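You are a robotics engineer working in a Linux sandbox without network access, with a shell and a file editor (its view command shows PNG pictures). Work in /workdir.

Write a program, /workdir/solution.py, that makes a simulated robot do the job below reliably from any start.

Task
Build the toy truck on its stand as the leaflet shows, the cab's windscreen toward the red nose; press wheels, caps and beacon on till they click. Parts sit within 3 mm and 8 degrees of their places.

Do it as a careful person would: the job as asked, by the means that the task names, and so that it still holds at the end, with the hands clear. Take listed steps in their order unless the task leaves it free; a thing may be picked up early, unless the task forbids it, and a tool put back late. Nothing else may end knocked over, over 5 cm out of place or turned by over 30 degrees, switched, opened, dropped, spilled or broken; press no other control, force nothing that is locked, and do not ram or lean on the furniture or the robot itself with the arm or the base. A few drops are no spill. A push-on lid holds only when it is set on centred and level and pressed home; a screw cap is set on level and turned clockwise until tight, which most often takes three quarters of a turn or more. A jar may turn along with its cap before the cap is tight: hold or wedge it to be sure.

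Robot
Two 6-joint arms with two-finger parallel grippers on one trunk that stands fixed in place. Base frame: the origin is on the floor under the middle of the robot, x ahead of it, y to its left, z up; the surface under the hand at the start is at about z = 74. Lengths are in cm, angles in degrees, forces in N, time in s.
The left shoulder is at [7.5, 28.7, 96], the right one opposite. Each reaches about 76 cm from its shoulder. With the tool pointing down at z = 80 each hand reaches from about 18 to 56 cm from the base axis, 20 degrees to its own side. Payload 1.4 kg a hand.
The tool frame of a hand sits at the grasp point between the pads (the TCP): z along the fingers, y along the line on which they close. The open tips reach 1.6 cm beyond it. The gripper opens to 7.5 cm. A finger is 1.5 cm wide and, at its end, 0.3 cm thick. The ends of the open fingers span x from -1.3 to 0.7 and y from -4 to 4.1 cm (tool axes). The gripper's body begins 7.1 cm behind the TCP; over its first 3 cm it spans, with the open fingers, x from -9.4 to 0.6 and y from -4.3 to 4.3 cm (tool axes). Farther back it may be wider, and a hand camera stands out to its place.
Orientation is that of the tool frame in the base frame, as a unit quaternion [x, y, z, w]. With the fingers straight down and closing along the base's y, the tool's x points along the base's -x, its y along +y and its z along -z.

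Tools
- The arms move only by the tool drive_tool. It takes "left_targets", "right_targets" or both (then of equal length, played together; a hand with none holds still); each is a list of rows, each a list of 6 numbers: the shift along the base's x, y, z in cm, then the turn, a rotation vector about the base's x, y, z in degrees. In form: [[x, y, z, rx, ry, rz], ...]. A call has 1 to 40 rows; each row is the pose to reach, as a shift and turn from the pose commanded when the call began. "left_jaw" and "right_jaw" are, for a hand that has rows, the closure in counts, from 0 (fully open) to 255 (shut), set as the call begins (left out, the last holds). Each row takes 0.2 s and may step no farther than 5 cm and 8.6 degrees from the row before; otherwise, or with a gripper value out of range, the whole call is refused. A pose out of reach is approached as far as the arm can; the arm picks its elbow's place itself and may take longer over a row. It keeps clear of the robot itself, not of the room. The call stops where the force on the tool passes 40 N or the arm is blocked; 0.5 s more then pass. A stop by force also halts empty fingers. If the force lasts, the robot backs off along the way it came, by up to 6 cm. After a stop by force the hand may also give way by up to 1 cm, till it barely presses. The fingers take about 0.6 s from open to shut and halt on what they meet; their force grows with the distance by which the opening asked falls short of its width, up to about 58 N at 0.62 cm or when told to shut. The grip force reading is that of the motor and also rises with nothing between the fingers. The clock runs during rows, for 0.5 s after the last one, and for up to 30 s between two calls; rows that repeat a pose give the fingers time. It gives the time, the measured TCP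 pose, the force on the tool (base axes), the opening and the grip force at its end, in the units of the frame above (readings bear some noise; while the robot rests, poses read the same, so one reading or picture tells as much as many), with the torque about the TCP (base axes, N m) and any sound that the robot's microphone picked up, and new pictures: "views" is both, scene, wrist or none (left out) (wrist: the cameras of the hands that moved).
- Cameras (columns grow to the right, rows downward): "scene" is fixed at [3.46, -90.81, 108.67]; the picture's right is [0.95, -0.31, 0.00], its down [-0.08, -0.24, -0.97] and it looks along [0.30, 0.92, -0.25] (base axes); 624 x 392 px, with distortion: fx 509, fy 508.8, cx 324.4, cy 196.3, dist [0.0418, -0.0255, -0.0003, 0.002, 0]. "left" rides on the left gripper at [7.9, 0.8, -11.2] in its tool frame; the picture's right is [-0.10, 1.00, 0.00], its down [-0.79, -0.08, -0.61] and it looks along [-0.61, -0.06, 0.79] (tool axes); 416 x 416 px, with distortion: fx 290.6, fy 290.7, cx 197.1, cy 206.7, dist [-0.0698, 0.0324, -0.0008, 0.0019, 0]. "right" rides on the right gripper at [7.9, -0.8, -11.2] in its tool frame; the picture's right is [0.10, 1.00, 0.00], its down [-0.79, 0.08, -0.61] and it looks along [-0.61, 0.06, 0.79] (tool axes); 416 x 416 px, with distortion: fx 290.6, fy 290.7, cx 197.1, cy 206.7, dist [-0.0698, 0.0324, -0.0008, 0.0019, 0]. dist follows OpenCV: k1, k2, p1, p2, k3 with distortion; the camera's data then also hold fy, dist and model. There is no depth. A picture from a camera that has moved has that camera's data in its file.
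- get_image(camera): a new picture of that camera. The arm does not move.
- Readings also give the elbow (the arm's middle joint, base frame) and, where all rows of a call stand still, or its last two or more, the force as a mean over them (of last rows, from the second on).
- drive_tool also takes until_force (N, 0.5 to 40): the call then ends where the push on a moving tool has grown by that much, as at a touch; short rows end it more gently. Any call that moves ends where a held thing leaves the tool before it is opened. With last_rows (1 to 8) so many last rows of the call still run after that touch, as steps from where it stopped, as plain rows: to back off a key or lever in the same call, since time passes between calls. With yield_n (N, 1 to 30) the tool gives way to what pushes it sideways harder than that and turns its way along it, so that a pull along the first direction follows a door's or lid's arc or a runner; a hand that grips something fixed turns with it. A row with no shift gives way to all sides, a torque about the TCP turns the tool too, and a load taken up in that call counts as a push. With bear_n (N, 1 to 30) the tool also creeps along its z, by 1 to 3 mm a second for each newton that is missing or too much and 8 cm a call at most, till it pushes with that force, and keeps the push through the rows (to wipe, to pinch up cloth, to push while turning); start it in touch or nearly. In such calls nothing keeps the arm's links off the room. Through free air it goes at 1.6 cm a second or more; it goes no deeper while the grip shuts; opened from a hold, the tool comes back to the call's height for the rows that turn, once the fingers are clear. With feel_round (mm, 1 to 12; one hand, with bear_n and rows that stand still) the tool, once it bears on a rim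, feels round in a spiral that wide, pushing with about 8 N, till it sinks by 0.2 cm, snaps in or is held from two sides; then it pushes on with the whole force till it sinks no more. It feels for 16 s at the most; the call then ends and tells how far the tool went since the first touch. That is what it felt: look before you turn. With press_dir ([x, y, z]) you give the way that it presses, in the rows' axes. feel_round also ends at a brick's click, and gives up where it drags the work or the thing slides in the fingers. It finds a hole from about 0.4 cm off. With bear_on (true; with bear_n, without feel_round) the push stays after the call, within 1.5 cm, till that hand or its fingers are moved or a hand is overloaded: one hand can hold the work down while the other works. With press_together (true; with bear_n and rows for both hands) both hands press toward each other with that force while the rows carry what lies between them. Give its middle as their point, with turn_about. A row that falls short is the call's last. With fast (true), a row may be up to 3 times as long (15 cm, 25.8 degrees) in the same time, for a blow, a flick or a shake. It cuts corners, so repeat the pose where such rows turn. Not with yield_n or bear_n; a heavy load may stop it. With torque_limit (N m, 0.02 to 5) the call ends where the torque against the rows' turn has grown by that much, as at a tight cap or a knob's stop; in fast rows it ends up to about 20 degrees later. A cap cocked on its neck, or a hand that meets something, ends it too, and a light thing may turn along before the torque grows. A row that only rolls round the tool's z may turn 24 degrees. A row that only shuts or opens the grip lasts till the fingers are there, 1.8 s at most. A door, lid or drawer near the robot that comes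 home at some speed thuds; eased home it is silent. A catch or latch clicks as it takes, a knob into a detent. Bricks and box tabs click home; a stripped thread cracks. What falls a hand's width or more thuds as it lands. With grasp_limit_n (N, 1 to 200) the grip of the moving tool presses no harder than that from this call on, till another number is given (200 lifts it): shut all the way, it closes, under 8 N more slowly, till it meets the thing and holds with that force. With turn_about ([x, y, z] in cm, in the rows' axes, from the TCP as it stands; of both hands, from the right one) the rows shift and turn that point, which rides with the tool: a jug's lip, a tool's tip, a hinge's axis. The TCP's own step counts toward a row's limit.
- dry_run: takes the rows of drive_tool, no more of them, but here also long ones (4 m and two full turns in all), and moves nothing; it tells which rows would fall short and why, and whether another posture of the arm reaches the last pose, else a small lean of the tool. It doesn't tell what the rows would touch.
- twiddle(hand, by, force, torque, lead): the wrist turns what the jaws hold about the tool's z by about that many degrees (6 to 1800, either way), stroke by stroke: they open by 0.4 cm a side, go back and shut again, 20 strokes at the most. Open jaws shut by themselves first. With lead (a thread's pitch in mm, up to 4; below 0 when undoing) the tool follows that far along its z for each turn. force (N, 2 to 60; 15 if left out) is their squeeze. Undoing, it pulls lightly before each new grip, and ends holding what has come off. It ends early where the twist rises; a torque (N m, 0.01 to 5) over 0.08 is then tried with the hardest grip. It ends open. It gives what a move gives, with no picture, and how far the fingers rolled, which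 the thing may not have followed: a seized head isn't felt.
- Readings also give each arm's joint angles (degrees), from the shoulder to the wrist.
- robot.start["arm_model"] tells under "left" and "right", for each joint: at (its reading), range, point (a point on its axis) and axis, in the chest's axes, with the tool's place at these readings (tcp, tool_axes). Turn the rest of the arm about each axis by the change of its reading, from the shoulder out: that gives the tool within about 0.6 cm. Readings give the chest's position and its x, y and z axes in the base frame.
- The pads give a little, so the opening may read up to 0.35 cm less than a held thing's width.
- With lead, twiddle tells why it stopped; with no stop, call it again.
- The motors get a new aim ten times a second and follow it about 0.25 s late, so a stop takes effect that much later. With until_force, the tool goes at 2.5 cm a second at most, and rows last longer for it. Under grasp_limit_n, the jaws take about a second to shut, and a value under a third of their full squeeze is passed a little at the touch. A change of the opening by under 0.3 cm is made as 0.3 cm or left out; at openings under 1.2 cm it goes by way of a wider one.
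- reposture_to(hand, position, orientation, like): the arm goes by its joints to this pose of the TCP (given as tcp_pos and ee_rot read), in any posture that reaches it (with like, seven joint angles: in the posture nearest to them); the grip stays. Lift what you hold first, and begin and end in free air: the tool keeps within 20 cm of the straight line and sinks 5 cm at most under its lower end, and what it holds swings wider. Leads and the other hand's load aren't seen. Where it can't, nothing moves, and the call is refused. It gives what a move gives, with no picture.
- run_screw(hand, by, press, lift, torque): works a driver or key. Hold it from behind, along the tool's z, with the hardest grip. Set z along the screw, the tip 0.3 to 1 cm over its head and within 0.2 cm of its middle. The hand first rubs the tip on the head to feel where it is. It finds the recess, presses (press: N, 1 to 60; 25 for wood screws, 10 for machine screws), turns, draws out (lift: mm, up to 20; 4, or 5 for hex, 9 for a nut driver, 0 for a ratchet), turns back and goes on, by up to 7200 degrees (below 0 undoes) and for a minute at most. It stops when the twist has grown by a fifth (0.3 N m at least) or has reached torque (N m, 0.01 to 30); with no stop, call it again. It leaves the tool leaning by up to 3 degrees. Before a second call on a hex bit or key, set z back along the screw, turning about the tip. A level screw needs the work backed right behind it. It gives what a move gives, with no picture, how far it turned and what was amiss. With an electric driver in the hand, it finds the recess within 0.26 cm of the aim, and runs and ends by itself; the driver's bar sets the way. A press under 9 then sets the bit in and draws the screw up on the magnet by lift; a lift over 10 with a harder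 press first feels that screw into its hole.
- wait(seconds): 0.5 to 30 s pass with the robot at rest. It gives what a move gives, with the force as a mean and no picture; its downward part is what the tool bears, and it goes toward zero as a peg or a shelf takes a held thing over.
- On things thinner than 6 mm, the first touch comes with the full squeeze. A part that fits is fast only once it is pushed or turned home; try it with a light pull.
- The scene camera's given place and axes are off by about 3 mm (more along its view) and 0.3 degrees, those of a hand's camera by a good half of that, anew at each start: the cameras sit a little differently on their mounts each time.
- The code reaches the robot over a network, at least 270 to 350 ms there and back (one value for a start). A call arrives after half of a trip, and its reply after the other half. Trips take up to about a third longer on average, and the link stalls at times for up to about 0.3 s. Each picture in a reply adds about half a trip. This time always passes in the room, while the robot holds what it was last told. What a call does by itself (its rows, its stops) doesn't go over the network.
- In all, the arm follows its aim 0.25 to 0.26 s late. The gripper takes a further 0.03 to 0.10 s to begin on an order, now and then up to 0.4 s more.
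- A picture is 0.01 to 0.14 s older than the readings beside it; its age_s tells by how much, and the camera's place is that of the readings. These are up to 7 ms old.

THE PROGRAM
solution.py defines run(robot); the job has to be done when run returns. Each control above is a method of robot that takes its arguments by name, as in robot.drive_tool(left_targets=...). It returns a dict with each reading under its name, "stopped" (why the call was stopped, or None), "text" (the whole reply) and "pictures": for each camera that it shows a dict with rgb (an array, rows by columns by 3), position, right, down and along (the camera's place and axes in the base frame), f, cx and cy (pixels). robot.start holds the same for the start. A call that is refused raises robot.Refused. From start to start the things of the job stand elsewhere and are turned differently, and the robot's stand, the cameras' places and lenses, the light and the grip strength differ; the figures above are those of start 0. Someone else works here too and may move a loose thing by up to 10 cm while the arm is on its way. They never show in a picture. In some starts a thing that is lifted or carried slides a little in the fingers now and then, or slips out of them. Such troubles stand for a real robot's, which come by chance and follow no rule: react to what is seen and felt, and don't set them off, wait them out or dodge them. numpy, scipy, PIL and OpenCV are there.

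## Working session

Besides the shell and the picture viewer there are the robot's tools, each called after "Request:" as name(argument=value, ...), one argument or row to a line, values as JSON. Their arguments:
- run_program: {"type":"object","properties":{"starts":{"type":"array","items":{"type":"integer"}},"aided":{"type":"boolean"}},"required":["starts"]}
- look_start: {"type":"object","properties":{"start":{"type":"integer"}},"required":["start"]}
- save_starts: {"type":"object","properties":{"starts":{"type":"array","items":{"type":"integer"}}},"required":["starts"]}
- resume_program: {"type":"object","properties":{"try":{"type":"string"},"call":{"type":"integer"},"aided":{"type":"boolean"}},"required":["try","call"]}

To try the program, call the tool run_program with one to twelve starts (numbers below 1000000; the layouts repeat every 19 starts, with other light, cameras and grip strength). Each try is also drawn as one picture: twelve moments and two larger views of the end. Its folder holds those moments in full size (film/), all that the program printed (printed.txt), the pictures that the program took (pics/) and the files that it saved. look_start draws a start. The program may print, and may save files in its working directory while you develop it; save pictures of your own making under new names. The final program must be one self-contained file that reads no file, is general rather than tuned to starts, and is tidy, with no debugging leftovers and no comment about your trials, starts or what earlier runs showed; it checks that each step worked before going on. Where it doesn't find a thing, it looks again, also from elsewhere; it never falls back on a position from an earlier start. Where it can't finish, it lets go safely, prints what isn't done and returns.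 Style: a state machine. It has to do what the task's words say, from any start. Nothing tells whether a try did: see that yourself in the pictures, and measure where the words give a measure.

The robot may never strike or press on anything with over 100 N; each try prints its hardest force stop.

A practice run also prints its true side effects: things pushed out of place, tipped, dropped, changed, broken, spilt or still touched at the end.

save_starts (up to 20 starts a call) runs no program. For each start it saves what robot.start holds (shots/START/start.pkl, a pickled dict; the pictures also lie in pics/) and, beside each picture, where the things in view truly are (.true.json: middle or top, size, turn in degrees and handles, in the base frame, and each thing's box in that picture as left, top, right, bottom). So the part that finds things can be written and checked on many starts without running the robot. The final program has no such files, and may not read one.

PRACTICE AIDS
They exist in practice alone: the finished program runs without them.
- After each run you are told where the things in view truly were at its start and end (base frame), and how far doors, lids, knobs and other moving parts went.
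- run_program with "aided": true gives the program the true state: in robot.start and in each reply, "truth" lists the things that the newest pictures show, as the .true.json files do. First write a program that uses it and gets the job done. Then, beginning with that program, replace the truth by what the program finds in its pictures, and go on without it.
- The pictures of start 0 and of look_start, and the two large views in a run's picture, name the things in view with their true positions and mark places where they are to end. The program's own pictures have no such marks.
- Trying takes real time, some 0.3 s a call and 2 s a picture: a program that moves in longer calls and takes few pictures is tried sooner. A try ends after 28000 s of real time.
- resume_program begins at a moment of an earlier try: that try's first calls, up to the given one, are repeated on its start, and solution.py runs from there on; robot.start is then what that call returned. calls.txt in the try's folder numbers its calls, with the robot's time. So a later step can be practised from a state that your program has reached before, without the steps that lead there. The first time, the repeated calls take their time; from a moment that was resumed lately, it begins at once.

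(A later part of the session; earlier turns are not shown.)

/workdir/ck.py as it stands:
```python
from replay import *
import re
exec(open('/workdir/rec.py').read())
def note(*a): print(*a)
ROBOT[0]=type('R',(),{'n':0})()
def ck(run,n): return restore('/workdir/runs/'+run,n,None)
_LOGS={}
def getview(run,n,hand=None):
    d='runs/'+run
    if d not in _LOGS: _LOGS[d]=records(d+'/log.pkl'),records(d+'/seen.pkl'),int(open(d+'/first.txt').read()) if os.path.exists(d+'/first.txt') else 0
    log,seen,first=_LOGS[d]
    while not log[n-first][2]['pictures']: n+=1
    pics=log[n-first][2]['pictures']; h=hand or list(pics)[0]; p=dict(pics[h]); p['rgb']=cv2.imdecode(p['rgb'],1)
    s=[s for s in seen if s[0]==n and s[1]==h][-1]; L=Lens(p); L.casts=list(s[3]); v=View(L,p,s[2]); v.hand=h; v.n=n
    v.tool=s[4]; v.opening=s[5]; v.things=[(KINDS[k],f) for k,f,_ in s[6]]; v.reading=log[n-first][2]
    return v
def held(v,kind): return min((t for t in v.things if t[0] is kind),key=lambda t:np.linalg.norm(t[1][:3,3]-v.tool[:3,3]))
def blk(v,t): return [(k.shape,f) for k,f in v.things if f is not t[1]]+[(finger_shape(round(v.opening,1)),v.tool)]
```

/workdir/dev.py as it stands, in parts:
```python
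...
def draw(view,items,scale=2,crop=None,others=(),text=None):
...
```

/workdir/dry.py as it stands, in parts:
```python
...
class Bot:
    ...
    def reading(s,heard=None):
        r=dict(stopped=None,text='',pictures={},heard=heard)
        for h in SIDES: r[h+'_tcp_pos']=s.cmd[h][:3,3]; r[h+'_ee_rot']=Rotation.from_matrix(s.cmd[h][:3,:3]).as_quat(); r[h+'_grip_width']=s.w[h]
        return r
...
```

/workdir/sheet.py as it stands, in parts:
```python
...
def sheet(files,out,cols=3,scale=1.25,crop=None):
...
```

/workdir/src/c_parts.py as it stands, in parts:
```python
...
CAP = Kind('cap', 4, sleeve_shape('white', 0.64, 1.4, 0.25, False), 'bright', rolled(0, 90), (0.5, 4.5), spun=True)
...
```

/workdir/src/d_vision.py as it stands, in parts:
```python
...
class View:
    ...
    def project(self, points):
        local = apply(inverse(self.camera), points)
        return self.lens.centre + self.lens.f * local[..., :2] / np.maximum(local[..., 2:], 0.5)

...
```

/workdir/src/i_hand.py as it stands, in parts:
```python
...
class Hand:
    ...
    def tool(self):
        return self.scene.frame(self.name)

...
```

```bash
cd /workdir && export OMP_NUM_THREADS=1 OPENBLAS_NUM_THREADS=1 && python3 - <<'E'
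from ck import *
ims=[]
for run,ns in (('019_start10',(437,438,439,440,441,442)),('019_start11',())):
  for n in ns:
    v=getview(run,n); tr=v.reading['truth']; c=[f for k,f in v.things if k is CAP and f[2,3]<77]
    F=c[0] if c else F
    p=v.project(F[:3,3]).round().astype(int); crop=[p[0]-25,p[1]-25,p[0]+25,p[1]+25]
    print(n,F[:3,3],F[:3,2],[(x['centre'],x['tilt']) for x in tr if x['name']=='post cap' and x['centre'][2]<77])
    ims.append((draw(v,[],5,crop,text=str(n)),draw(v,[(CAP.shape,F)],5,crop)))
sheet([a for a,b in ims]+[b for a,b in ims],'v/a.png',6,1)
E
grep -H 'cap is not to be seen' runs/019_start{11,17,10}/notes.txt | cut -c1-70;  sed -n '/^class Edges/,/^class Lines/p' src/d_vision.py
```

```text
runs/019_start11/notes.txt:  SETBACK @576 study: the cap is not to be 
runs/019_start11/notes.txt:  SETBACK @746 study: the cap is not to be 
runs/019_start17/notes.txt:  SETBACK @578 study: the cap is not to be 
runs/019_start10/notes.txt:  SETBACK @389 study: the cap is not to be 
runs/019_start10/notes.txt:  SETBACK @442 study: the cap is not to be 
class Edges:
    """The edge points of a shape that a view should show, and what it shows across each of them."""

    STEP = 0.5

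    def __init__(self, view, shape, frame, reach, others=()):
        self.view = view
        eye = apply(inverse(frame), view.camera[:3, 3])
        sight = eye - shape.points
        left, right = (sight * shape.left).sum(axis=1) > 0, (sight * shape.right).sum(axis=1) > 0
        index = np.flatnonzero((left != right) | (left & shape.sharp))
        index = index[view.sees(apply(frame, shape.points[index]), others)]
        if len(index):
            index = index[~shape.hides(eye, shape.points[index], grow=-0.01)]
        self.points, self.weights = shape.points[index], shape.weights[index]
        if not len(index):
            return
        self.pixels = view.project(apply(frame, self.points))
        along = view.project(apply(frame, self.points + 0.01 * shape.tangents[index])) - self.pixels
        along = unit(along)
        rightward = np.c_[-along[:, 1], along[:, 0]]
        left, right = left[index], right[index]
        self.normals = np.where(left[:, None], rightward, -rightward)
        inner = np.where(left, shape.colours[index, 0], shape.colours[index, 1])
        outer = np.where(left & right, shape.colours[index, 1], -1)
        beside = view.rays(self.pixels + 1.5 * self.normals) @ frame[:3, :3]
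        before_own = outer < 0
        before_own[before_own] = shape.hides(eye, eye + 200 * beside[before_own])
        outer[before_own] = 0
        self.telling = np.where((outer < 0) & (inner > 0) | shape.telling[index], 1.0, 0.1) * self.weights
        self.telling[inner == COLOURS.index('black')] *= 0.35
        self.along, self.inner, self.outer = along, inner, outer
        if reach:
            self.scan(reach)

    def best_shifts(self, radius, count=1):
        """The shifts (px) of all points together at which the colours beside them suit best."""
        chosen = np.flatnonzero((self.inner > 0) & (self.telling > 0.5 * self.weights))
        chosen = chosen[::max(1, len(chosen) // 250)]
        if not len(chosen):
            return np.zeros((1, 2))
        steps = np.arange(-int(radius / 2), int(radius / 2) + 1) * 2
        shifts = np.stack(np.meshgrid(steps, steps), axis=-1).reshape(-1, 2)
        shares = []
        for side in (-2.5, 2.5):
            pixels = np.round(self.pixels[chosen] + side * self.normals[chosen]).astype(int) + shifts[:, None]
            pixels = pixels.clip(0, np.array(self.view.lens.size) - 1)
            shares.append(self.view.shares[pixels[..., 1], pixels[..., 0], self.inner[chosen]])
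        scores = (shares[0] * (1 - shares[1])) @ self.weights[chosen] * (1 - 0.1 * (shifts ** 2).sum(axis=1) / radius ** 2)
        best = []
        for _ in range(count):
            best.append(shifts[scores.argmax()])
            scores[np.linalg.norm(shifts - best[-1], axis=1) < 7] = -1
        return np.array(best)

    def scan(self, reach):
        """Finds the colour steps across each point and rates how well they suit its faces."""
        along, inner, outer = self.along, self.inner, self.outer
        pad = 5
        steps = np.arange(-int(reach / self.STEP) - pad, int(reach / self.STEP) + pad + 1) * self.STEP
        line = self.pixels[:, None] + steps[None, :, None] * self.normals[:, None]
        rgb = sum(sample(self.view.rgb, line + k * along[:, None]) for k in (-1, 0, 1)) / 3
        change = rgb[:, 4:] + rgb[:, 3:-1] - rgb[:, 1:-3] - rgb[:, :-4]
        level = cv2.blur(rgb.mean(axis=2), (13, 1))[:, 2:-2] + 25
        grey = change.mean(axis=2)
        strength = np.sqrt(0.5 * grey ** 2 + 1.5 * ((change - grey[..., None]) ** 2).sum(axis=2))
        before, here, after = (strength[:, pad - 2 + k:strength.shape[1] - pad + 2 + k] for k in (-1, 0, 1))
        bend = np.minimum(before - 2 * here + after, -1e-6)
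        self.offsets = steps[pad:-pad] + self.STEP * np.clip(0.5 * (before - after) / bend, -0.5, 0.5)
        contrast = here / level[:, pad - 2:level.shape[1] - pad + 2]
        column, row = np.moveaxis(np.round(line).astype(int).clip(0, np.array(self.view.lens.size) - 1), -1, 0)
        own, other = (self.view.shares[row, column, colour[:, None]] for colour in (inner, np.maximum(outer, 0)))
        middle = rgb.shape[1] // 2
        self.telling = self.telling * (0.15 + 0.85 * ramp(rgb[:, middle - 5:middle + 6].max(axis=(1, 2)), 35, 75))
        count = here.shape[1]
        within = np.maximum(own[:, :count], own[:, 2:count + 2])
        beyond = np.where((outer < 0)[:, None], 1 - 0.85 * np.minimum(own[:, -count:], own[:, -count - 2:-2]),
                          np.maximum(other[:, -count:], other[:, -count - 2:-2]))
        beyond = np.where(((inner == 0) & (outer < 0))[:, None], 1, beyond)
        self.steps = ((here >= before) & (here > after)) * ramp(contrast, 0.05, 0.3)
        self.ratings = self.steps * (0.15 + 0.85 * within * beyond)

    def found(self, frame):
        """Per point: how clear a step, of whatever colours, lies within a pixel of it."""
        moved = ((self.view.project(apply(frame, self.points)) - self.pixels) * self.normals).sum(axis=1)
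        return (np.minimum(2 * self.steps, 1) * ramp(np.abs(self.offsets - moved[:, None]), 1.1, 0.6)).max(axis=1)

    def match(self, frame, width):
        """Per point: how far the best step lies from it (px), its rating, and the gain of a twist."""
        world = apply(frame, self.points)
        moved = ((self.view.project(world) - self.pixels) * self.normals).sum(axis=1)
        gaps = self.offsets - moved[:, None]
        ratings = self.ratings / (1 + (gaps / width) ** 2) ** 2
        best = np.arange(len(gaps)), ratings.argmax(axis=1)
        local = apply(inverse(self.view.camera), world)
        depth = local[:, 2:]
        slope = np.c_[self.normals, -(self.normals * local[:, :2]).sum(axis=1, keepdims=True) / depth]
        slope = (self.view.lens.f * slope / depth) @ self.view.camera[:3, :3].T
        return gaps[best], ratings[best], np.c_[slope, np.cross(world - frame[:3, 3], slope)]


class Lines(Edges):Traceback (most recent call last):
  File "<stdin>", line 6, in <module>
NameError: name 'F' is not defined
```

View /workdir/v/a.png

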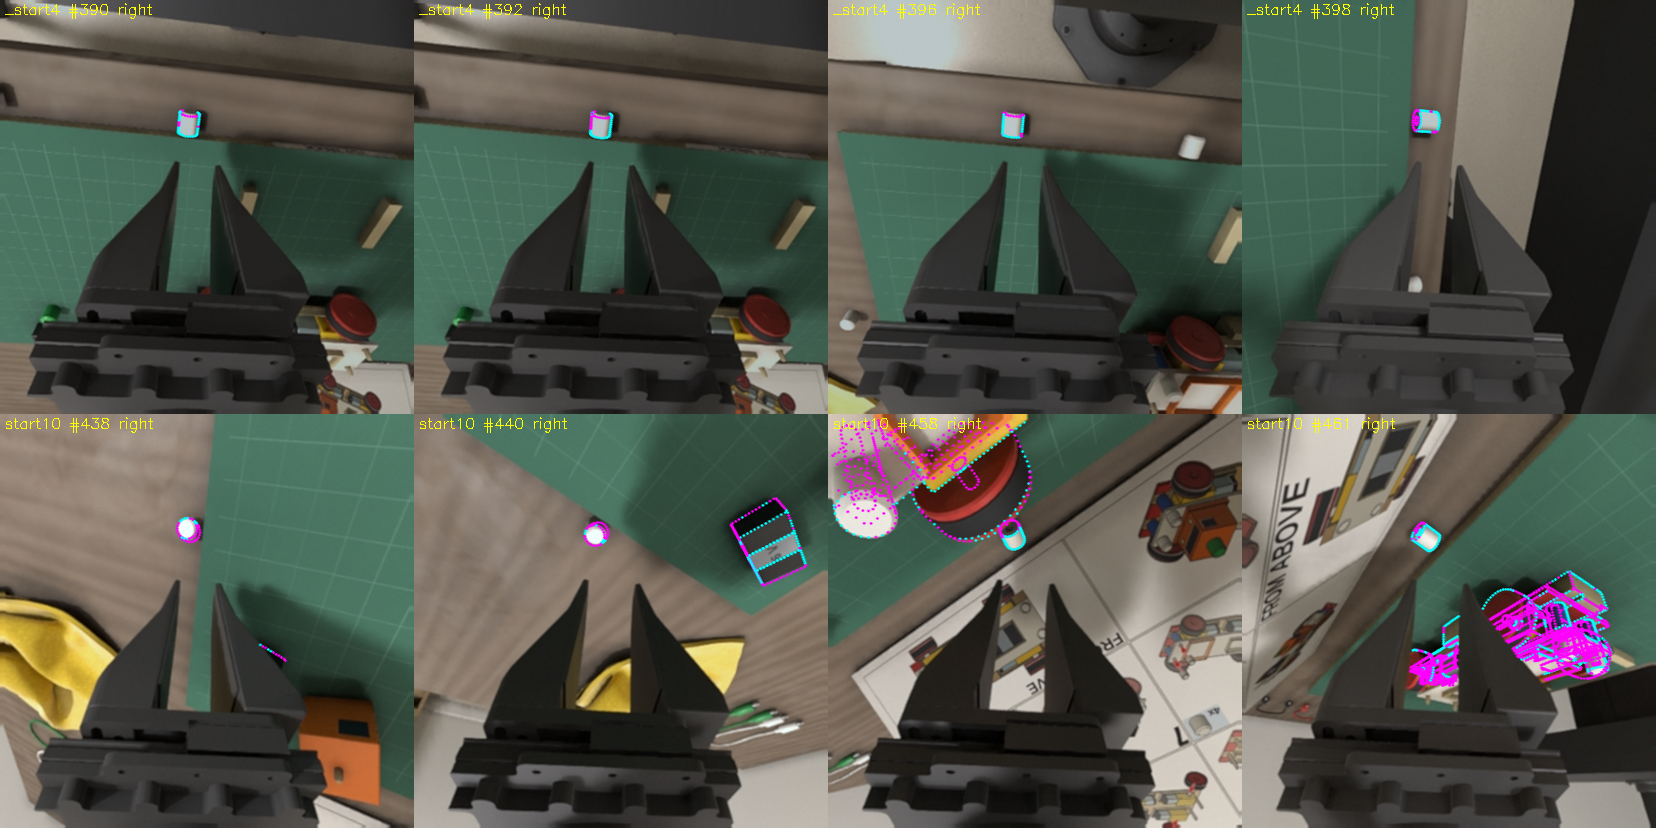

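```bash
cd /workdir && export OMP_NUM_THREADS=1 OPENBLAS_NUM_THREADS=1 && python3 - <<'E'
from ck import *
ims=[]
for run,ns in (('019_start10',(438,439,440,441)),('019_start3',(383,385)),('019_start1',(420,))):
  for n in ns:
    v=getview(run,n); tr=v.reading['truth']; c=sorted([f for k,f in v.things if k is CAP and f[2,3]<77],key=lambda f:np.linalg.norm(f[:3,3]-v.tool[:3,3]))
    F=c[0] if c else F
    p=v.project(F[:3,3]).round().astype(int).clip(25,400); crop=[p[0]-22,p[1]-22,p[0]+22,p[1]+22]
    print(n,F[:3,3],F[:3,2],[(x['centre'],x['tilt']) for x in tr if x['name']=='post cap' and x['centre'][2]<77])
    ims.append((draw(v,[],5,crop,text=str(n)),draw(v,[(CAP.shape,F)],5,crop)))
sheet([a for a,b in ims]+[b for a,b in ims],'v/a.png',len(ims),1)
E
sed -n '/^def cylinder/,/^class Shape/p' src/b_shapes.py; sed -n '/^class Shape/,/def near/p' src/b_shapes.py
```

```text
438 [ 38.54 -43.27  74.75] [-0.34  0.22  0.91] [([55.1, -14.9, 74.6], 90)]
439 [ 38.54 -43.27  74.75] [-0.34  0.22  0.91] [([55.1, -14.9, 74.6], 90)]
440 [ 38.54 -43.27  74.75] [-0.34  0.22  0.91] [([55.1, -14.9, 74.6], 90)]
441 [ 38.53 -43.27  74.75] [-0.34  0.22  0.91] [([55.1, -14.9, 74.6], 90)]
383 [ 36.   -13.56  75.75] [-0.01 -0.    1.  ] [([36.0, -14.0, 75.8], 0)]
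385 [ 36.   -13.56  75.75] [-0.01 -0.    1.  ] [([36.0, -14.0, 75.8], 0)]
420 [ 53.72 -35.85  75.77] [-0.01  0.01  1.  ] [([54.1, -35.5, 75.8], 0)]
def cylinder(radius, low, high, colour, x=0.0, y=0.0, count=24, **options):
    return Solid(circle(radius, x, y, count), low, high, colour, smooth=True, **options)


def fence(x_low, x_high, y_low, y_high, wall, height, colour):
    """Four low walls whose outer faces form the given rectangle."""
    (x0, x1), (y0, y1) = sorted((x_low, x_high)), sorted((y_low, y_high))
    return [box(x0, x1, y0, y0 + wall, 0, height, colour), box(x0, x1, y1 - wall, y1, 0, height, colour),
            box(x0, x0 + wall, y0, y1, 0, height, colour), box(x1 - wall, x1, y0, y1, 0, height, colour)]


def patch(outline, height, colour, ground, frame=None):
    """A flat mark of one colour on a face of another."""
    frame = np.eye(4) if frame is None else frame
    return apply(frame, np.c_[outline, np.full(len(outline), height)]), frame[:3, 2], colour, ground


class Shape:
class Shape:
    """A rigid thing of solids and marks, with points along the edges that a camera can find.

    Each point has a tangent and, for the faces to its left and right, a normal and a colour.
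    Solids given as plain take up room and hide things, but their edges are not sought.
    """

    def __init__(self, solids, marks=(), plain=(), step=0.2, creases=True):
        self.solids = list(solids) + list(plain)
        self.corners = np.concatenate([solid.corners for solid in self.solids])
        self.planes = np.concatenate([solid.planes for solid in self.solids])
        self.first_plane = np.cumsum([0] + [len(solid.planes) for solid in self.solids[:-1]])
        self.middle, self.half = (self.corners.min(axis=0) + self.corners.max(axis=0)) / 2, np.ptp(self.corners, axis=0) / 2
        self.radius = np.linalg.norm(self.corners - self.middle, axis=1).max()
        lines = [(a, b, solid.planes[left, :3], solid.planes[right, :3], solid.colours[left],
                  solid.colours[right], sharp and (creases or solid.colours[left] != solid.colours[right]))
                 for solid in solids for a, b, left, right, sharp in solid.edges]
        solid_lines = len(lines)
        for outline, normal, colour, ground in marks:
            lines += [(a, b, normal, normal, colour, ground, True)
                      for a, b in zip(outline, np.roll(outline, -1, axis=0))]
        rows = []
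        for index, (a, b, left, right, left_colour, right_colour, sharp) in enumerate(lines):
            length = np.linalg.norm(b - a)
            count = max(1, int(round(length / step)))
            for share in (np.arange(count) + 0.5) / count:
                rows.append([*(a + share * (b - a)), *((b - a) / length), *left, *right,
                             COLOURS.index(left_colour), COLOURS.index(right_colour), sharp,
                             length / count / step, index >= solid_lines])
        rows = self.without_seams(np.array(rows, float).reshape(-1, 17))
        self.points, self.tangents, self.left, self.right = (rows[:, i:i + 3] for i in (0, 3, 6, 9))
        self.colours = rows[:, 12:14].astype(int)
        self.sharp = rows[:, 14] > 0
        self.weights = np.minimum(rows[:, 15], 1)
        self.telling = rows[:, 16] > 0
        cloud = np.r_[self.corners, self.points]
        self.cloud = cloud[np.unique(np.round(cloud / 0.22), axis=0, return_index=True)[1]]

    def without_seams(self, rows):
        """Drops edge points that are buried or lie in a plain joint; a half buried edge becomes a flat line."""
        points, tangents, marked = rows[:, :3], rows[:, 3:6], rows[:, 16] > 0
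        bare, flush = [], []
        colours = np.array([COLOURS.index(solid.colours[0]) for solid in self.solids])
        for normals, sense in ((rows[:, 6:9], 1), (rows[:, 9:12], -1)):
            inward = 0.03 * sense * np.cross(normals, tangents)
            bare.append(self.distance(points + inward + 0.01 * normals) > 0)
            beyond = self.distances(points - inward - 0.01 * normals)
            flush.append((beyond.min(axis=1) < 0) & (colours[beyond.argmin(axis=1)] == rows[:, 12])
                         & (self.distance(points - inward + 0.01 * normals) > 0))
        seam = ((bare[0] & flush[0]) | (bare[1] & flush[1])) & (bare[0] != bare[1])
        only_left, only_right = bare[0] & ~bare[1] & ~marked, bare[1] & ~bare[0] & ~marked
        rows[only_left, 9:12], rows[only_left, 13] = rows[only_left, 6:9], 0
        rows[only_right, 6:9], rows[only_right, 12] = rows[only_right, 9:12], 0
        return rows[(bare[0] | bare[1]) & (marked | ~seam)]

    def hides(self, eye, points, grow=0.0, short=0.06):
        """Which of the points (own frame) lie in or behind this shape, seen from the eye."""
        start = self.planes[:, :3] @ eye + self.planes[:, 3] - grow
        rays = points - eye
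        rate = rays @ self.planes[:, :3].T
        crossing = -start / np.where(np.abs(rate) < 1e-9, 1e-9, rate)
        entry = np.maximum.reduceat(np.where(rate < 0, crossing, 0), self.first_plane, axis=1)
        leave = np.minimum.reduceat(np.where(rate >= 0, crossing, 9), self.first_plane, axis=1)
        limit = 1 - short / np.linalg.norm(rays, axis=1)
        return (entry < np.minimum(leave, limit[:, None])).any(axis=1)

    def distances(self, points):
        """A lower bound of each point's distance from each solid, negative inside it."""
        return np.maximum.reduceat(points @ self.planes[:, :3].T + self.planes[:, 3], self.first_plane, axis=1)

    def distance(self, points):
        return self.distances(points).min(axis=1)

    def near(self, points, margin):
```

View /workdir/v/a.png

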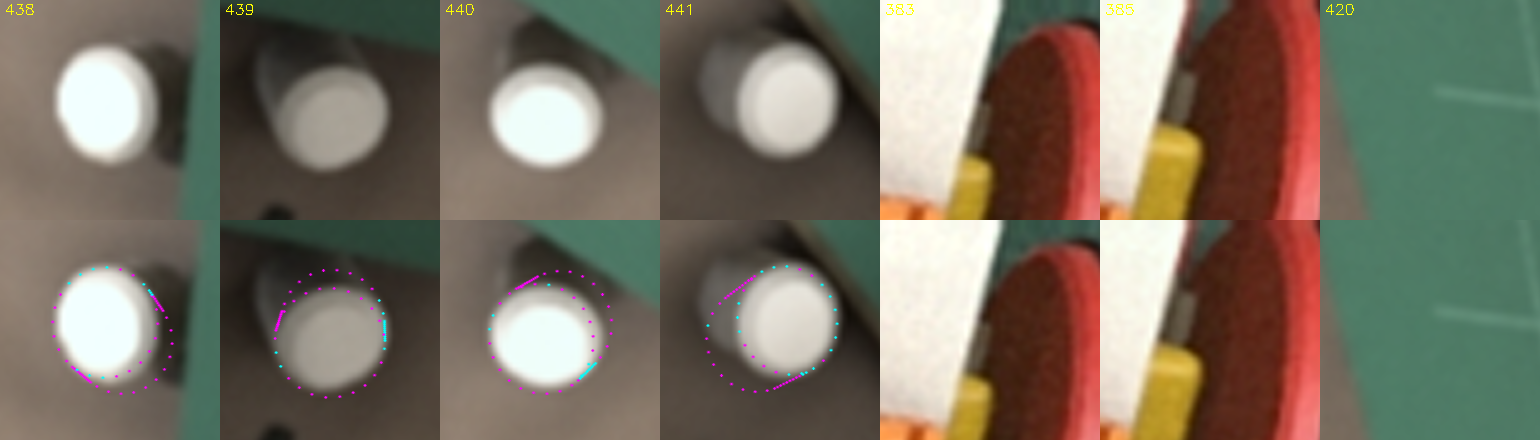

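```bash
cd /workdir; wc -l src/*.py; cat src/k_job.py
```

```text
   110 src/a_geom.py
   151 src/b_shapes.py
   198 src/c_parts.py
   354 src/d_vision.py
    81 src/e_arm.py
   173 src/f_belief.py
   491 src/g_scene.py
   195 src/h_room.py
   222 src/i_hand.py
   368 src/j_plan.py
   471 src/k_job.py
  2814 total

# ---------------------------------------------------------------- the job

class Job:
    """A state machine: each state is a method that gives the next one, and a setback leads to recover."""

    SURVEY = [(13, -15), (15, 3), (31, 6), (29, -14), (44, -13), (44, 5)]
    SEARCH = [(0, 0), (0, -9), (-7, 3), (7, 3), (-7, -3), (7, -3)]
    PECKS = [(0, 0), (0, 0), (0, -1), (0, 1), (1, 0), (-1, 0)]
    PATIENCE = 12

    def __init__(self, robot):
        self.scene = Scene(robot.start)
        self.hands = {name: Hand(robot, self.scene, name) for name in SIDES}
        self.hand = self.hands['right']
        self.steps, self.tour = [], []
        self.failures = self.sweeps = self.clicks = self.follows = 0
        self.seats = self.seat = self.thing = self.move = self.spin = self.first_sight = None
        for hand in self.hands.values():
            hand.take(robot.start)
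            self.scene.check_fingers(hand.view)

    def run(self, state):
        while state:
            try:
                state = state()
            except Setback as setback:
                print('Setback: %s.' % setback)
                self.failures += 1
                state = self.recover if self.failures < self.PATIENCE + 3 else self.finish

    # ------------------------------------------------------------ helpers

    def use(self, name):
        """Makes one hand the working one and parks the other."""
        for hand in self.hands.values():
            if hand.name != name:
                self.hand = hand
                hand.park()
        self.hand = self.hands[name]
        return self.hand

    def nearer(self, point):
        """The hand to look at a point with: the working one, unless the point is far on the other side."""
        side = self.hand.side * (1 if self.hand.side * point[1] > -8 else -1)
        return self.use('left' if side > 0 else 'right')

    def wanted(self):
        """The kinds of which not all parts are known."""
        return [kind for kind in LOOSE_KINDS if sum(thing.sure for thing in self.scene.of_kind(kind)) < kind.count]

    def reach(self):
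        """How far off the mat parts are looked for."""
        return 9 + 6 * self.sweeps

    def glance(self, point, distance, steepness, azimuth=None, kinds=None, keen=False):
        view = self.hand.look_at(point, distance, steepness * DEG, None if azimuth is None else azimuth * DEG)
        if view:
            self.scene.check_fingers(view)
            if not self.scene.leaflet:
                self.scene.find_leaflet(view)
            self.scene.discover(view, self.wanted() if kinds is None else kinds, self.reach(), keen)
        return view

    def bearing(self, point):
        """The direction, in degrees, from the working arm's shoulder to a point."""
        return np.arctan2(point[1] - self.hand.side * SHOULDER[1], point[0] - SHOULDER[0]) / DEG

    def loose(self):
        return [thing for thing in self.scene.of_kind(self.seats[0].kind) if not thing.fitted]

    def aim(self, frame):
        """The tool's pose at which the held part has this pose; a round one may spin to suit the planned grasp."""
        grip = self.hand.grip
        if self.thing.kind.spun:
            planned = inverse(self.move.grasp)
            grip = pose(grip[:3, 3], swing(planned[:3, 2], grip[:3, 2]) @ planned[:3, :3])
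        return frame @ inverse(grip)

    def before(self, short, offset=0.0):
        """The tool's pose with the held part this far short of its seat."""
        return self.aim(shifted(self.seat.pose(short, self.move.lean) @ self.spin, offset))

    def slipped_out(self):
        return self.hand.opening < self.move.width - 0.45

    def watch_load(self):
        """Follows the held part in the last picture, in case it has slid in the fingers."""
        hand = self.hand
        if self.slipped_out():
            raise Setback('the %s slipped out of the fingers' % self.thing)
        fit = hand.view.fits.get(self.thing)
        if fit and fit.expected > 8 and (fit.quality + fit.match < 1.3 or fit.surprise > 12):
            lever = carry(fit.frame[:3, 3] - apply(hand.tool, EZ))
            slide = lever @ spread([0.1, 0.01, 0.4], [1, 10, 1], axes_from(hand.tool[:3, 1], -EZ)) @ lever.T
            if self.scene.relocate(hand.view, self.thing, slide, self.first_sight):
                self.first_sight = hand.view

    def watch_base(self):
        """Makes sure in the last picture that the thing which is to take the part is still in its own seat."""
        base, view = self.seat.base, self.hand.view
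        fit = view.fits.get(base.thing)
        if base.base and fit and fit.expected > 20 and fit.quality < 0.35:
            moved = self.scene.relocate(view, base.thing, spread(0.3, 12))
            if not base.holds(self.scene.frame(base.thing)) or not moved and fit.quality < 0.2:
                base.done = False
                raise Setback('the %s may have left its place' % base.thing)

    def allow_slip(self):
        self.scene.belief.loosen(self.thing, spread([0.02, 0.002, 0.02], [0.1, 0.7, 0.1]))

    def let_go(self, parent, doubt, frame=None):
        """Opens the fingers and lifts the hand; the part is expected to stay, or to settle in the given pose."""
        hand, belief = self.hand, self.scene.belief
        belief.hand_over(self.thing, parent)
        if frame is not None:
            belief.put(self.thing, inverse(self.scene.frame(parent)) @ frame, np.zeros((6, 6)), parent)
        belief.loosen(self.thing, doubt)
        hand.load = None
        hand.jaws(min(self.move.width + 0.6, OPEN))
        hand.rise(look=True)

    def vacate(self, seat):
        """Takes a seat, and all that rests on its part, to be empty again."""
        for other in sum(self.steps, []):
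            if other.base is seat and other.thing:
                self.vacate(other)
        self.scene.belief.hand_over(seat.thing, None)
        seat.thing.fitted = seat.thing.sure = seat.done = False
        seat.thing = None

    def sits(self, seat):
        """Looks, from more than one side if need be, whether a part is in its seat. A white cap shows by hiding its post."""
        scene, thing, bare = self.scene, seat.thing, False
        for azimuth in (None, 50, -50, 0):
            if azimuth is not None or thing is not self.thing:
                point = scene.frame(thing)[:3, 3]
                self.nearer(point)
                scene.belief.loosen(thing, spread(0.05, 1.5))
                if not self.glance(point, 17, 60, self.bearing(point) + (azimuth or 0), []):
                    continue
            view = self.hand.view
            if seat.kind is CAP:
                shown = scene.shows_post(view, apply(seat.pose(), (0, 0, 0.1)), thing)
                if shown is False:
                    return True
                bare = bare or shown
                continue
            if thing in view.fits:
                scene.relocate(view, thing, spread(0.3, 10))
            if self.hand.sees(thing) and seat.holds(scene.frame(thing)):
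                return True
        return seat.kind is CAP and seat.clicked and not bare

    # ------------------------------------------------------------ finding things

    def find_chassis(self):
        for name, point in (('right', (45, -3)), ('left', (50, 3)), ('right', (38, -10)), ('left', (40, 8))):
            view = self.use(name).look_at(np.r_[point, CHASSIS_LEVEL], 36, 68 * DEG, 0)
            if view and self.scene.find_chassis(view):
                self.steps = leaflet_steps(self.scene)
                self.tour = list(self.first_tour())
                return self.survey
        return self.finish

    def first_tour(self):
        """Each hand looks at the chassis from several sides, which calibrates it, and then over its half of the table."""
        for name in ('right', 'left'):
            side = SIDES[name]
            for distance, steepness, azimuth in ((28, 68, -20), (22, 50, -60), (22, 45, 10), (20, 70, -90)):
                yield name, ON_STAND[:3, 3], distance, steepness, side * azimuth, []
            yield name, ON_RESTS[:3, 3], 26, 75, 0
            for along, across in self.SURVEY:
                yield name, (-side * along, across, 0), 27, 72, 0

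    def survey(self):
        """Takes the pictures of the first tour, and then looks again where a part that is still missing showed in part."""
        scene = self.scene
        while self.tour:
            name, point, *sight = self.tour.pop(0)
            self.use(name)
            self.glance(apply(scene.frame(scene.mat), point), *sight)
        while self.follows < 10:
            self.follows += 1
            hint = scene.take_hint([kind for kind in LOOSE_KINDS if len(scene.of_kind(kind)) < kind.count], self.reach())
            if hint:
                self.nearer(hint[1])
                self.glance(hint[1], 24, 70, self.bearing(hint[1]))
        return self.choose

    def choose(self):
        """Takes up the first step of the leaflet that is not done."""
        if self.tour:
            return self.survey
        self.seats = next(filter(None, ([seat for seat in step if not seat.done] for step in self.steps)), None)
        if not self.seats or self.failures >= self.PATIENCE:
            return self.finish
        for seat in self.seats:
            if seat.thing:
                self.seat, self.thing = seat, None
                return self.check
        if not self.loose():
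            return self.search
        self.thing = max(self.loose(), key=lambda thing: thing.quality + 0.1 * min(thing.sightings, 3) - 0.3 * thing.troubles)
        return self.study

    def search(self):
        """Looks for a missing part: first where there was a sign of one, then all over the table."""
        scene, kind = self.scene, self.seats[0].kind
        hint = scene.take_hint([kind], self.reach())
        if hint:
            views = [(hint[1], 24, 0), (hint[1], 19, 60), (hint[1], 19, -60)]
        else:
            offset = np.array(self.SEARCH[self.sweeps % len(self.SEARCH)])
            views = [(apply(scene.frame(scene.mat), (*(offset + (-side * along, across)), 0)), 24, (50, -50, 0)[self.sweeps % 3])
                     for side in (self.hand.side, -self.hand.side) for along, across in [(0, -12), (5, 8)] + self.SURVEY]
            self.sweeps += 1
            self.failures += 2
        for point, distance, azimuth in views:
            self.nearer(point)
            self.glance(point, distance, 70, self.bearing(point) + azimuth, [kind], keen=bool(hint))
            if self.loose():
                break
        return self.choose

    def study(self):
        """Looks closely at the part till two pictures agree on it and, if it has a hole, on which end that is."""
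        scene, thing = self.scene, self.thing
        self.nearer(scene.frame(thing)[:3, 3])
        for azimuth in (-40, 40, -90, 90, 0):
            frame = scene.frame(thing)
            bearing, steepness = self.bearing(frame[:3, 3]) + azimuth, 62
            if thing.kind in HOLLOW and not thing.ends_known and abs(frame[2, 2]) < 0.6 and azimuth:
                along = np.arctan2(frame[1, 2], frame[0, 2]) / DEG
                bearing, steepness = bearing + (along - bearing + 90) % 180 - 90, 45
            view = self.glance(frame[:3, 3], 19, steepness, bearing)
            if thing not in scene.things:
                return self.choose
            if view and scene.review(view, thing):
                if thing.kind in HOLLOW and not thing.ends_known:
                    scene.check_ends(view, thing)
                if thing.kind not in HOLLOW or thing.ends_known:
                    thing.sure = True
                    scene.settle(thing)
                    return self.plan
            if thing.misses > 1:
                break
        scene.forget(thing)
        raise Setback('the %s is not to be seen clearly' % thing)

    def plan(self):
        self.move = Planner(self.scene, self.thing, self.seats, self.failures).plan()
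        if not self.move:
            self.thing.troubles += 1
            raise Setback('no way to take the %s' % self.thing)
        self.seat = self.move.seat
        return self.pick

    # ------------------------------------------------------------ carrying

    def pick(self):
        scene, thing, move = self.scene, self.thing, self.move
        scene.belief.values[thing] = scene.belief.values[thing] @ inverse(scene.frame(thing)) @ move.source
        hand = self.use(move.hand)
        hand.hover(shifted(scene.frame(thing) @ move.grasp, 3.5 * EZ), look=True, opening=move.opening)
        if thing not in scene.things or thing.misses:
            return self.study if thing in scene.things else self.choose
        hand.take_slack(-EZ)
        hand.approach(shifted(scene.frame(thing) @ move.grasp, 1.3 * EZ), -EZ, 2.0, look=True)
        if thing not in scene.things:
            raise Setback('the %s is gone' % thing)
        hand.approach(scene.frame(thing) @ move.grasp, -EZ, 1.3)
        hand.jaws(0)
        if not -0.45 < hand.opening - move.width < 0.2:
            hand.jaws(move.opening)
            thing.troubles += 1
            scene.belief.loosen(thing, spread(0.5, 15))
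            raise Setback('the fingers missed the %s' % thing)
        scene.grasp(hand.name, thing, move.grasp[:3, 1])
        hand.load = thing
        thing.carries += 1
        self.failures += thing.carries > 4
        self.first_sight = hand.look()
        hand.rise(look=True)
        self.watch_load()
        return self.bring if move.seat else self.put_down

    def put_down(self):
        """Sets the part down on the mat, to take it again in a better way."""
        hand, target = self.hand, self.move.target
        self.allow_slip()
        hand.hover(self.aim(shifted(target, 2 * EZ)), look=True)
        self.watch_load()
        hand.take_slack(-EZ)
        hand.advance(self.aim(target), 0.5)
        self.let_go(None, spread(0.2, 10))
        return self.study if self.thing in self.scene.things else self.choose

    def bring(self):
        """Carries the part to a point above the mouth of its seat."""
        hand, seat = self.hand, self.seat
        self.spin = inverse(seat.pose(seat.short, self.move.lean)) @ self.move.target
        self.allow_slip()
        hand.hover(shifted(self.before(seat.stroke + 1.0), seat.lift * EZ), look=True)
        self.watch_load()
        self.watch_base()
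        hand.take_slack(seat.inward)
        return self.insert

    def line_up(self, offset):
        """Brings the part up to the mouth, again and again, till the pictures show it in line."""
        hand, seat, shape = self.hand, self.seat, self.thing.shape
        doubts = 0
        for attempt in range(7):
            hand.approach(self.before(seat.stroke + 0.3, offset), seat.inward, sway=0.2, look=True)
            self.watch_load()
            self.watch_base()
            error = twist_between(hand.tool, self.before(seat.stroke + 0.3, offset))
            points = apply(self.scene.frame(self.thing), -shape.half[2:, None] * EZ if self.thing.kind.spun else shape.corners)
            misses = np.cross(error[:3] + np.cross(error[3:], points - hand.tool[:3, 3]), seat.inward)
            placed = hand.view.anchored or hand.sees(self.scene.chassis)
            if placed and np.linalg.norm(misses, axis=1).max() < 0.04 + 0.004 * shape.radius + 0.012 * attempt:
                return
            doubts += not placed or attempt > 0 and error[:3] @ seat.inward > 0.25
            if doubts > 1:
                break
        raise Setback('the %s does not line up with its place' % self.thing)

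    def slides_in(self, offset):
        """Pushes the part in by stages, so lightly that it stops at what it meets. Tells whether it went all the way."""
        hand, seat, scene = self.hand, self.seat, self.scene
        home = seat.pose()[:3, 3]
        for stage in seat.stages:
            self.allow_touch()
            hand.advance(self.before(stage, offset), look=True)
            place = scene.frame(self.thing)[:3, 3]
            left = max((home - place) @ seat.inward, (seat.pose()[:3, 3] - place) @ seat.inward)
            aside = np.linalg.norm(np.cross(place - seat.pose()[:3, 3], seat.inward))
            if left > max(stage, seat.short) + 0.28 or aside > 0.4 or self.slipped_out():
                return False
        return True

    def allow_touch(self):
        """Allows for the light things of the truck to give way to a touch."""
        self.scene.jostle(0.5)
        if self.seat.kind is WHEEL:
            self.scene.belief.loosen(self.seat.base.thing, spread([0.03, 0.07, 0.02], [2.5, 0.2, 0.7]))

    def insert(self):
        """Lines the part up and slides it in; where it is held up, it backs off and tries a little aside."""
        hand, seat = self.hand, self.seat
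        self.clicks = hand.clicks
        for peck in self.PECKS:
            offset = self.scene.frame(seat.base.thing)[:3, :2] @ peck * 0.08
            self.line_up(offset)
            if self.slides_in(offset):
                if seat.kind in (CAP, BEACON):
                    self.push_home(self.before(0.1, offset), hand.grip[:3, 3])
                return self.release
            hand.advance(self.before(seat.stroke + 0.6, offset), 0.5)
            self.allow_touch()
            self.allow_slip()
        raise Setback('the %s does not go in' % self.thing)

    def release(self):
        seat, thing = self.seat, self.thing
        seat.thing, thing.fitted = thing, True
        seat.clicked, seat.presses = self.hand.clicks > self.clicks, 0
        self.allow_touch()
        short = seat.short if seat.push_fit and not seat.clicked else 0
        self.let_go(seat.base.thing, spread(0.04, 1) if seat.clicked else spread(0.1, 3), seat.pose(short) @ self.spin)
        return self.check

    def check(self):
        """Makes sure by sight that the part sits in its seat."""
        seat = self.seat
        if not self.sits(seat):
            self.vacate(seat)
            raise Setback('the %s does not sit in its place' % seat.kind)
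        self.thing = seat.thing
        if seat.push_fit and not seat.clicked and (seat.presses < 2 or seat.left(self.scene.frame(seat.thing)) > 0.1):
            return self.squeeze if seat.kind is WHEEL else self.press
        seat.done, self.failures, self.sweeps = True, 0, 0
        return self.choose

    # ------------------------------------------------------------ pressing home

    def come_down(self, poses, opening, without):
        """Brings a hand to just above the best of these poses, and gives that pose in the frame of the seat's base."""
        scene, base = self.scene, self.seat.base.thing
        name, tool = best_pose(scene, poses, opening, without, self.hand.name)
        local = inverse(scene.frame(base)) @ tool
        hand = self.use(name)
        hand.hover(shifted(tool, 3 * EZ), look=True, opening=opening)
        hand.take_slack(-EZ)
        hand.approach(shifted(scene.frame(base) @ local, 1.2 * EZ), -EZ, 1.8, look=True)
        return local

    def squeeze(self):
        """Presses a wheel onto its axle between the fingers, so that nothing pushes on the truck."""
        scene, seat = self.scene, self.seat
        local = self.come_down(squeezing_poses(seat), 5.2, [seat.thing, seat.base.thing])
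        hand = self.hand
        hand.approach(scene.frame(seat.base.thing) @ local, -EZ, 1.2)
        self.clicks = hand.clicks
        hand.jaws(0)
        hand.jaws(5.0)
        return self.pressed()

    def press(self):
        """Presses a cap or the beacon down with the shut fingertips."""
        scene, seat = self.scene, self.seat
        local = self.come_down(pressing_poses(seat), 0, [seat.thing])
        hand, tool = self.hand, scene.frame(seat.base.thing) @ local
        hand.approach(shifted(tool, 0.4 * EZ), -EZ, 0.8)
        self.clicks = hand.clicks
        hand.advance(tool)
        self.push_home(shifted(tool, -0.1 * EZ), FINGERTIPS)
        return self.pressed()

    def push_home(self, tool, point):
        """Pushes down at a point of the hand, and then harder, till there is a click."""
        for force in (18, 28):
            if self.hand.clicks == self.clicks:
                self.hand.push(tool, point, -force * EZ)

    def pressed(self):
        seat, clicked = self.seat, self.hand.clicks > self.clicks
        seat.clicked, seat.presses = clicked, seat.presses + 1
        self.allow_touch()
        if clicked:
            self.scene.belief.put(seat.thing, seat.frame, spread(0.04, 1), seat.base.thing)
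        self.hand.rise(look=True)
        if not clicked:
            raise Setback('the %s did not click' % self.thing)
        return self.check

    # ------------------------------------------------------------ setbacks and the end

    def recover(self):
        """Backs off, and gets the hand empty: a held part goes back to where it was taken."""
        hand, scene = self.hand, self.scene
        if hand.load and self.slipped_out():
            scene.forget(hand.load)
            hand.load = None
        if hand.tool[2, 3] < CRUISE + 4:
            hand.rise(2.8)
        if not hand.load:
            return self.choose if self.steps else self.find_chassis
        self.thing.troubles += 1
        self.move.target = shifted(self.move.source, 0.1 * EZ)
        return self.put_down

    def finish(self):
        """Takes the hands away, and tells what is not done."""
        for step in self.steps:
            if not all(seat.done for seat in step):
                print('Not done: %d of %d, %s.' % (sum(not seat.done for seat in step), len(step), step[0].kind))
        if not self.steps:
            print('Not done: the chassis was not found.')
        for hand in sorted(self.hands.values(), key=lambda hand: hand is not self.hand):
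            with suppress(Setback):
                if hand.load:
                    hand.set_down()
            for _ in range(3):
                with suppress(Setback):
                    hand.park()
                    break
                with suppress(Setback):
                    hand.rise()
        return None
```

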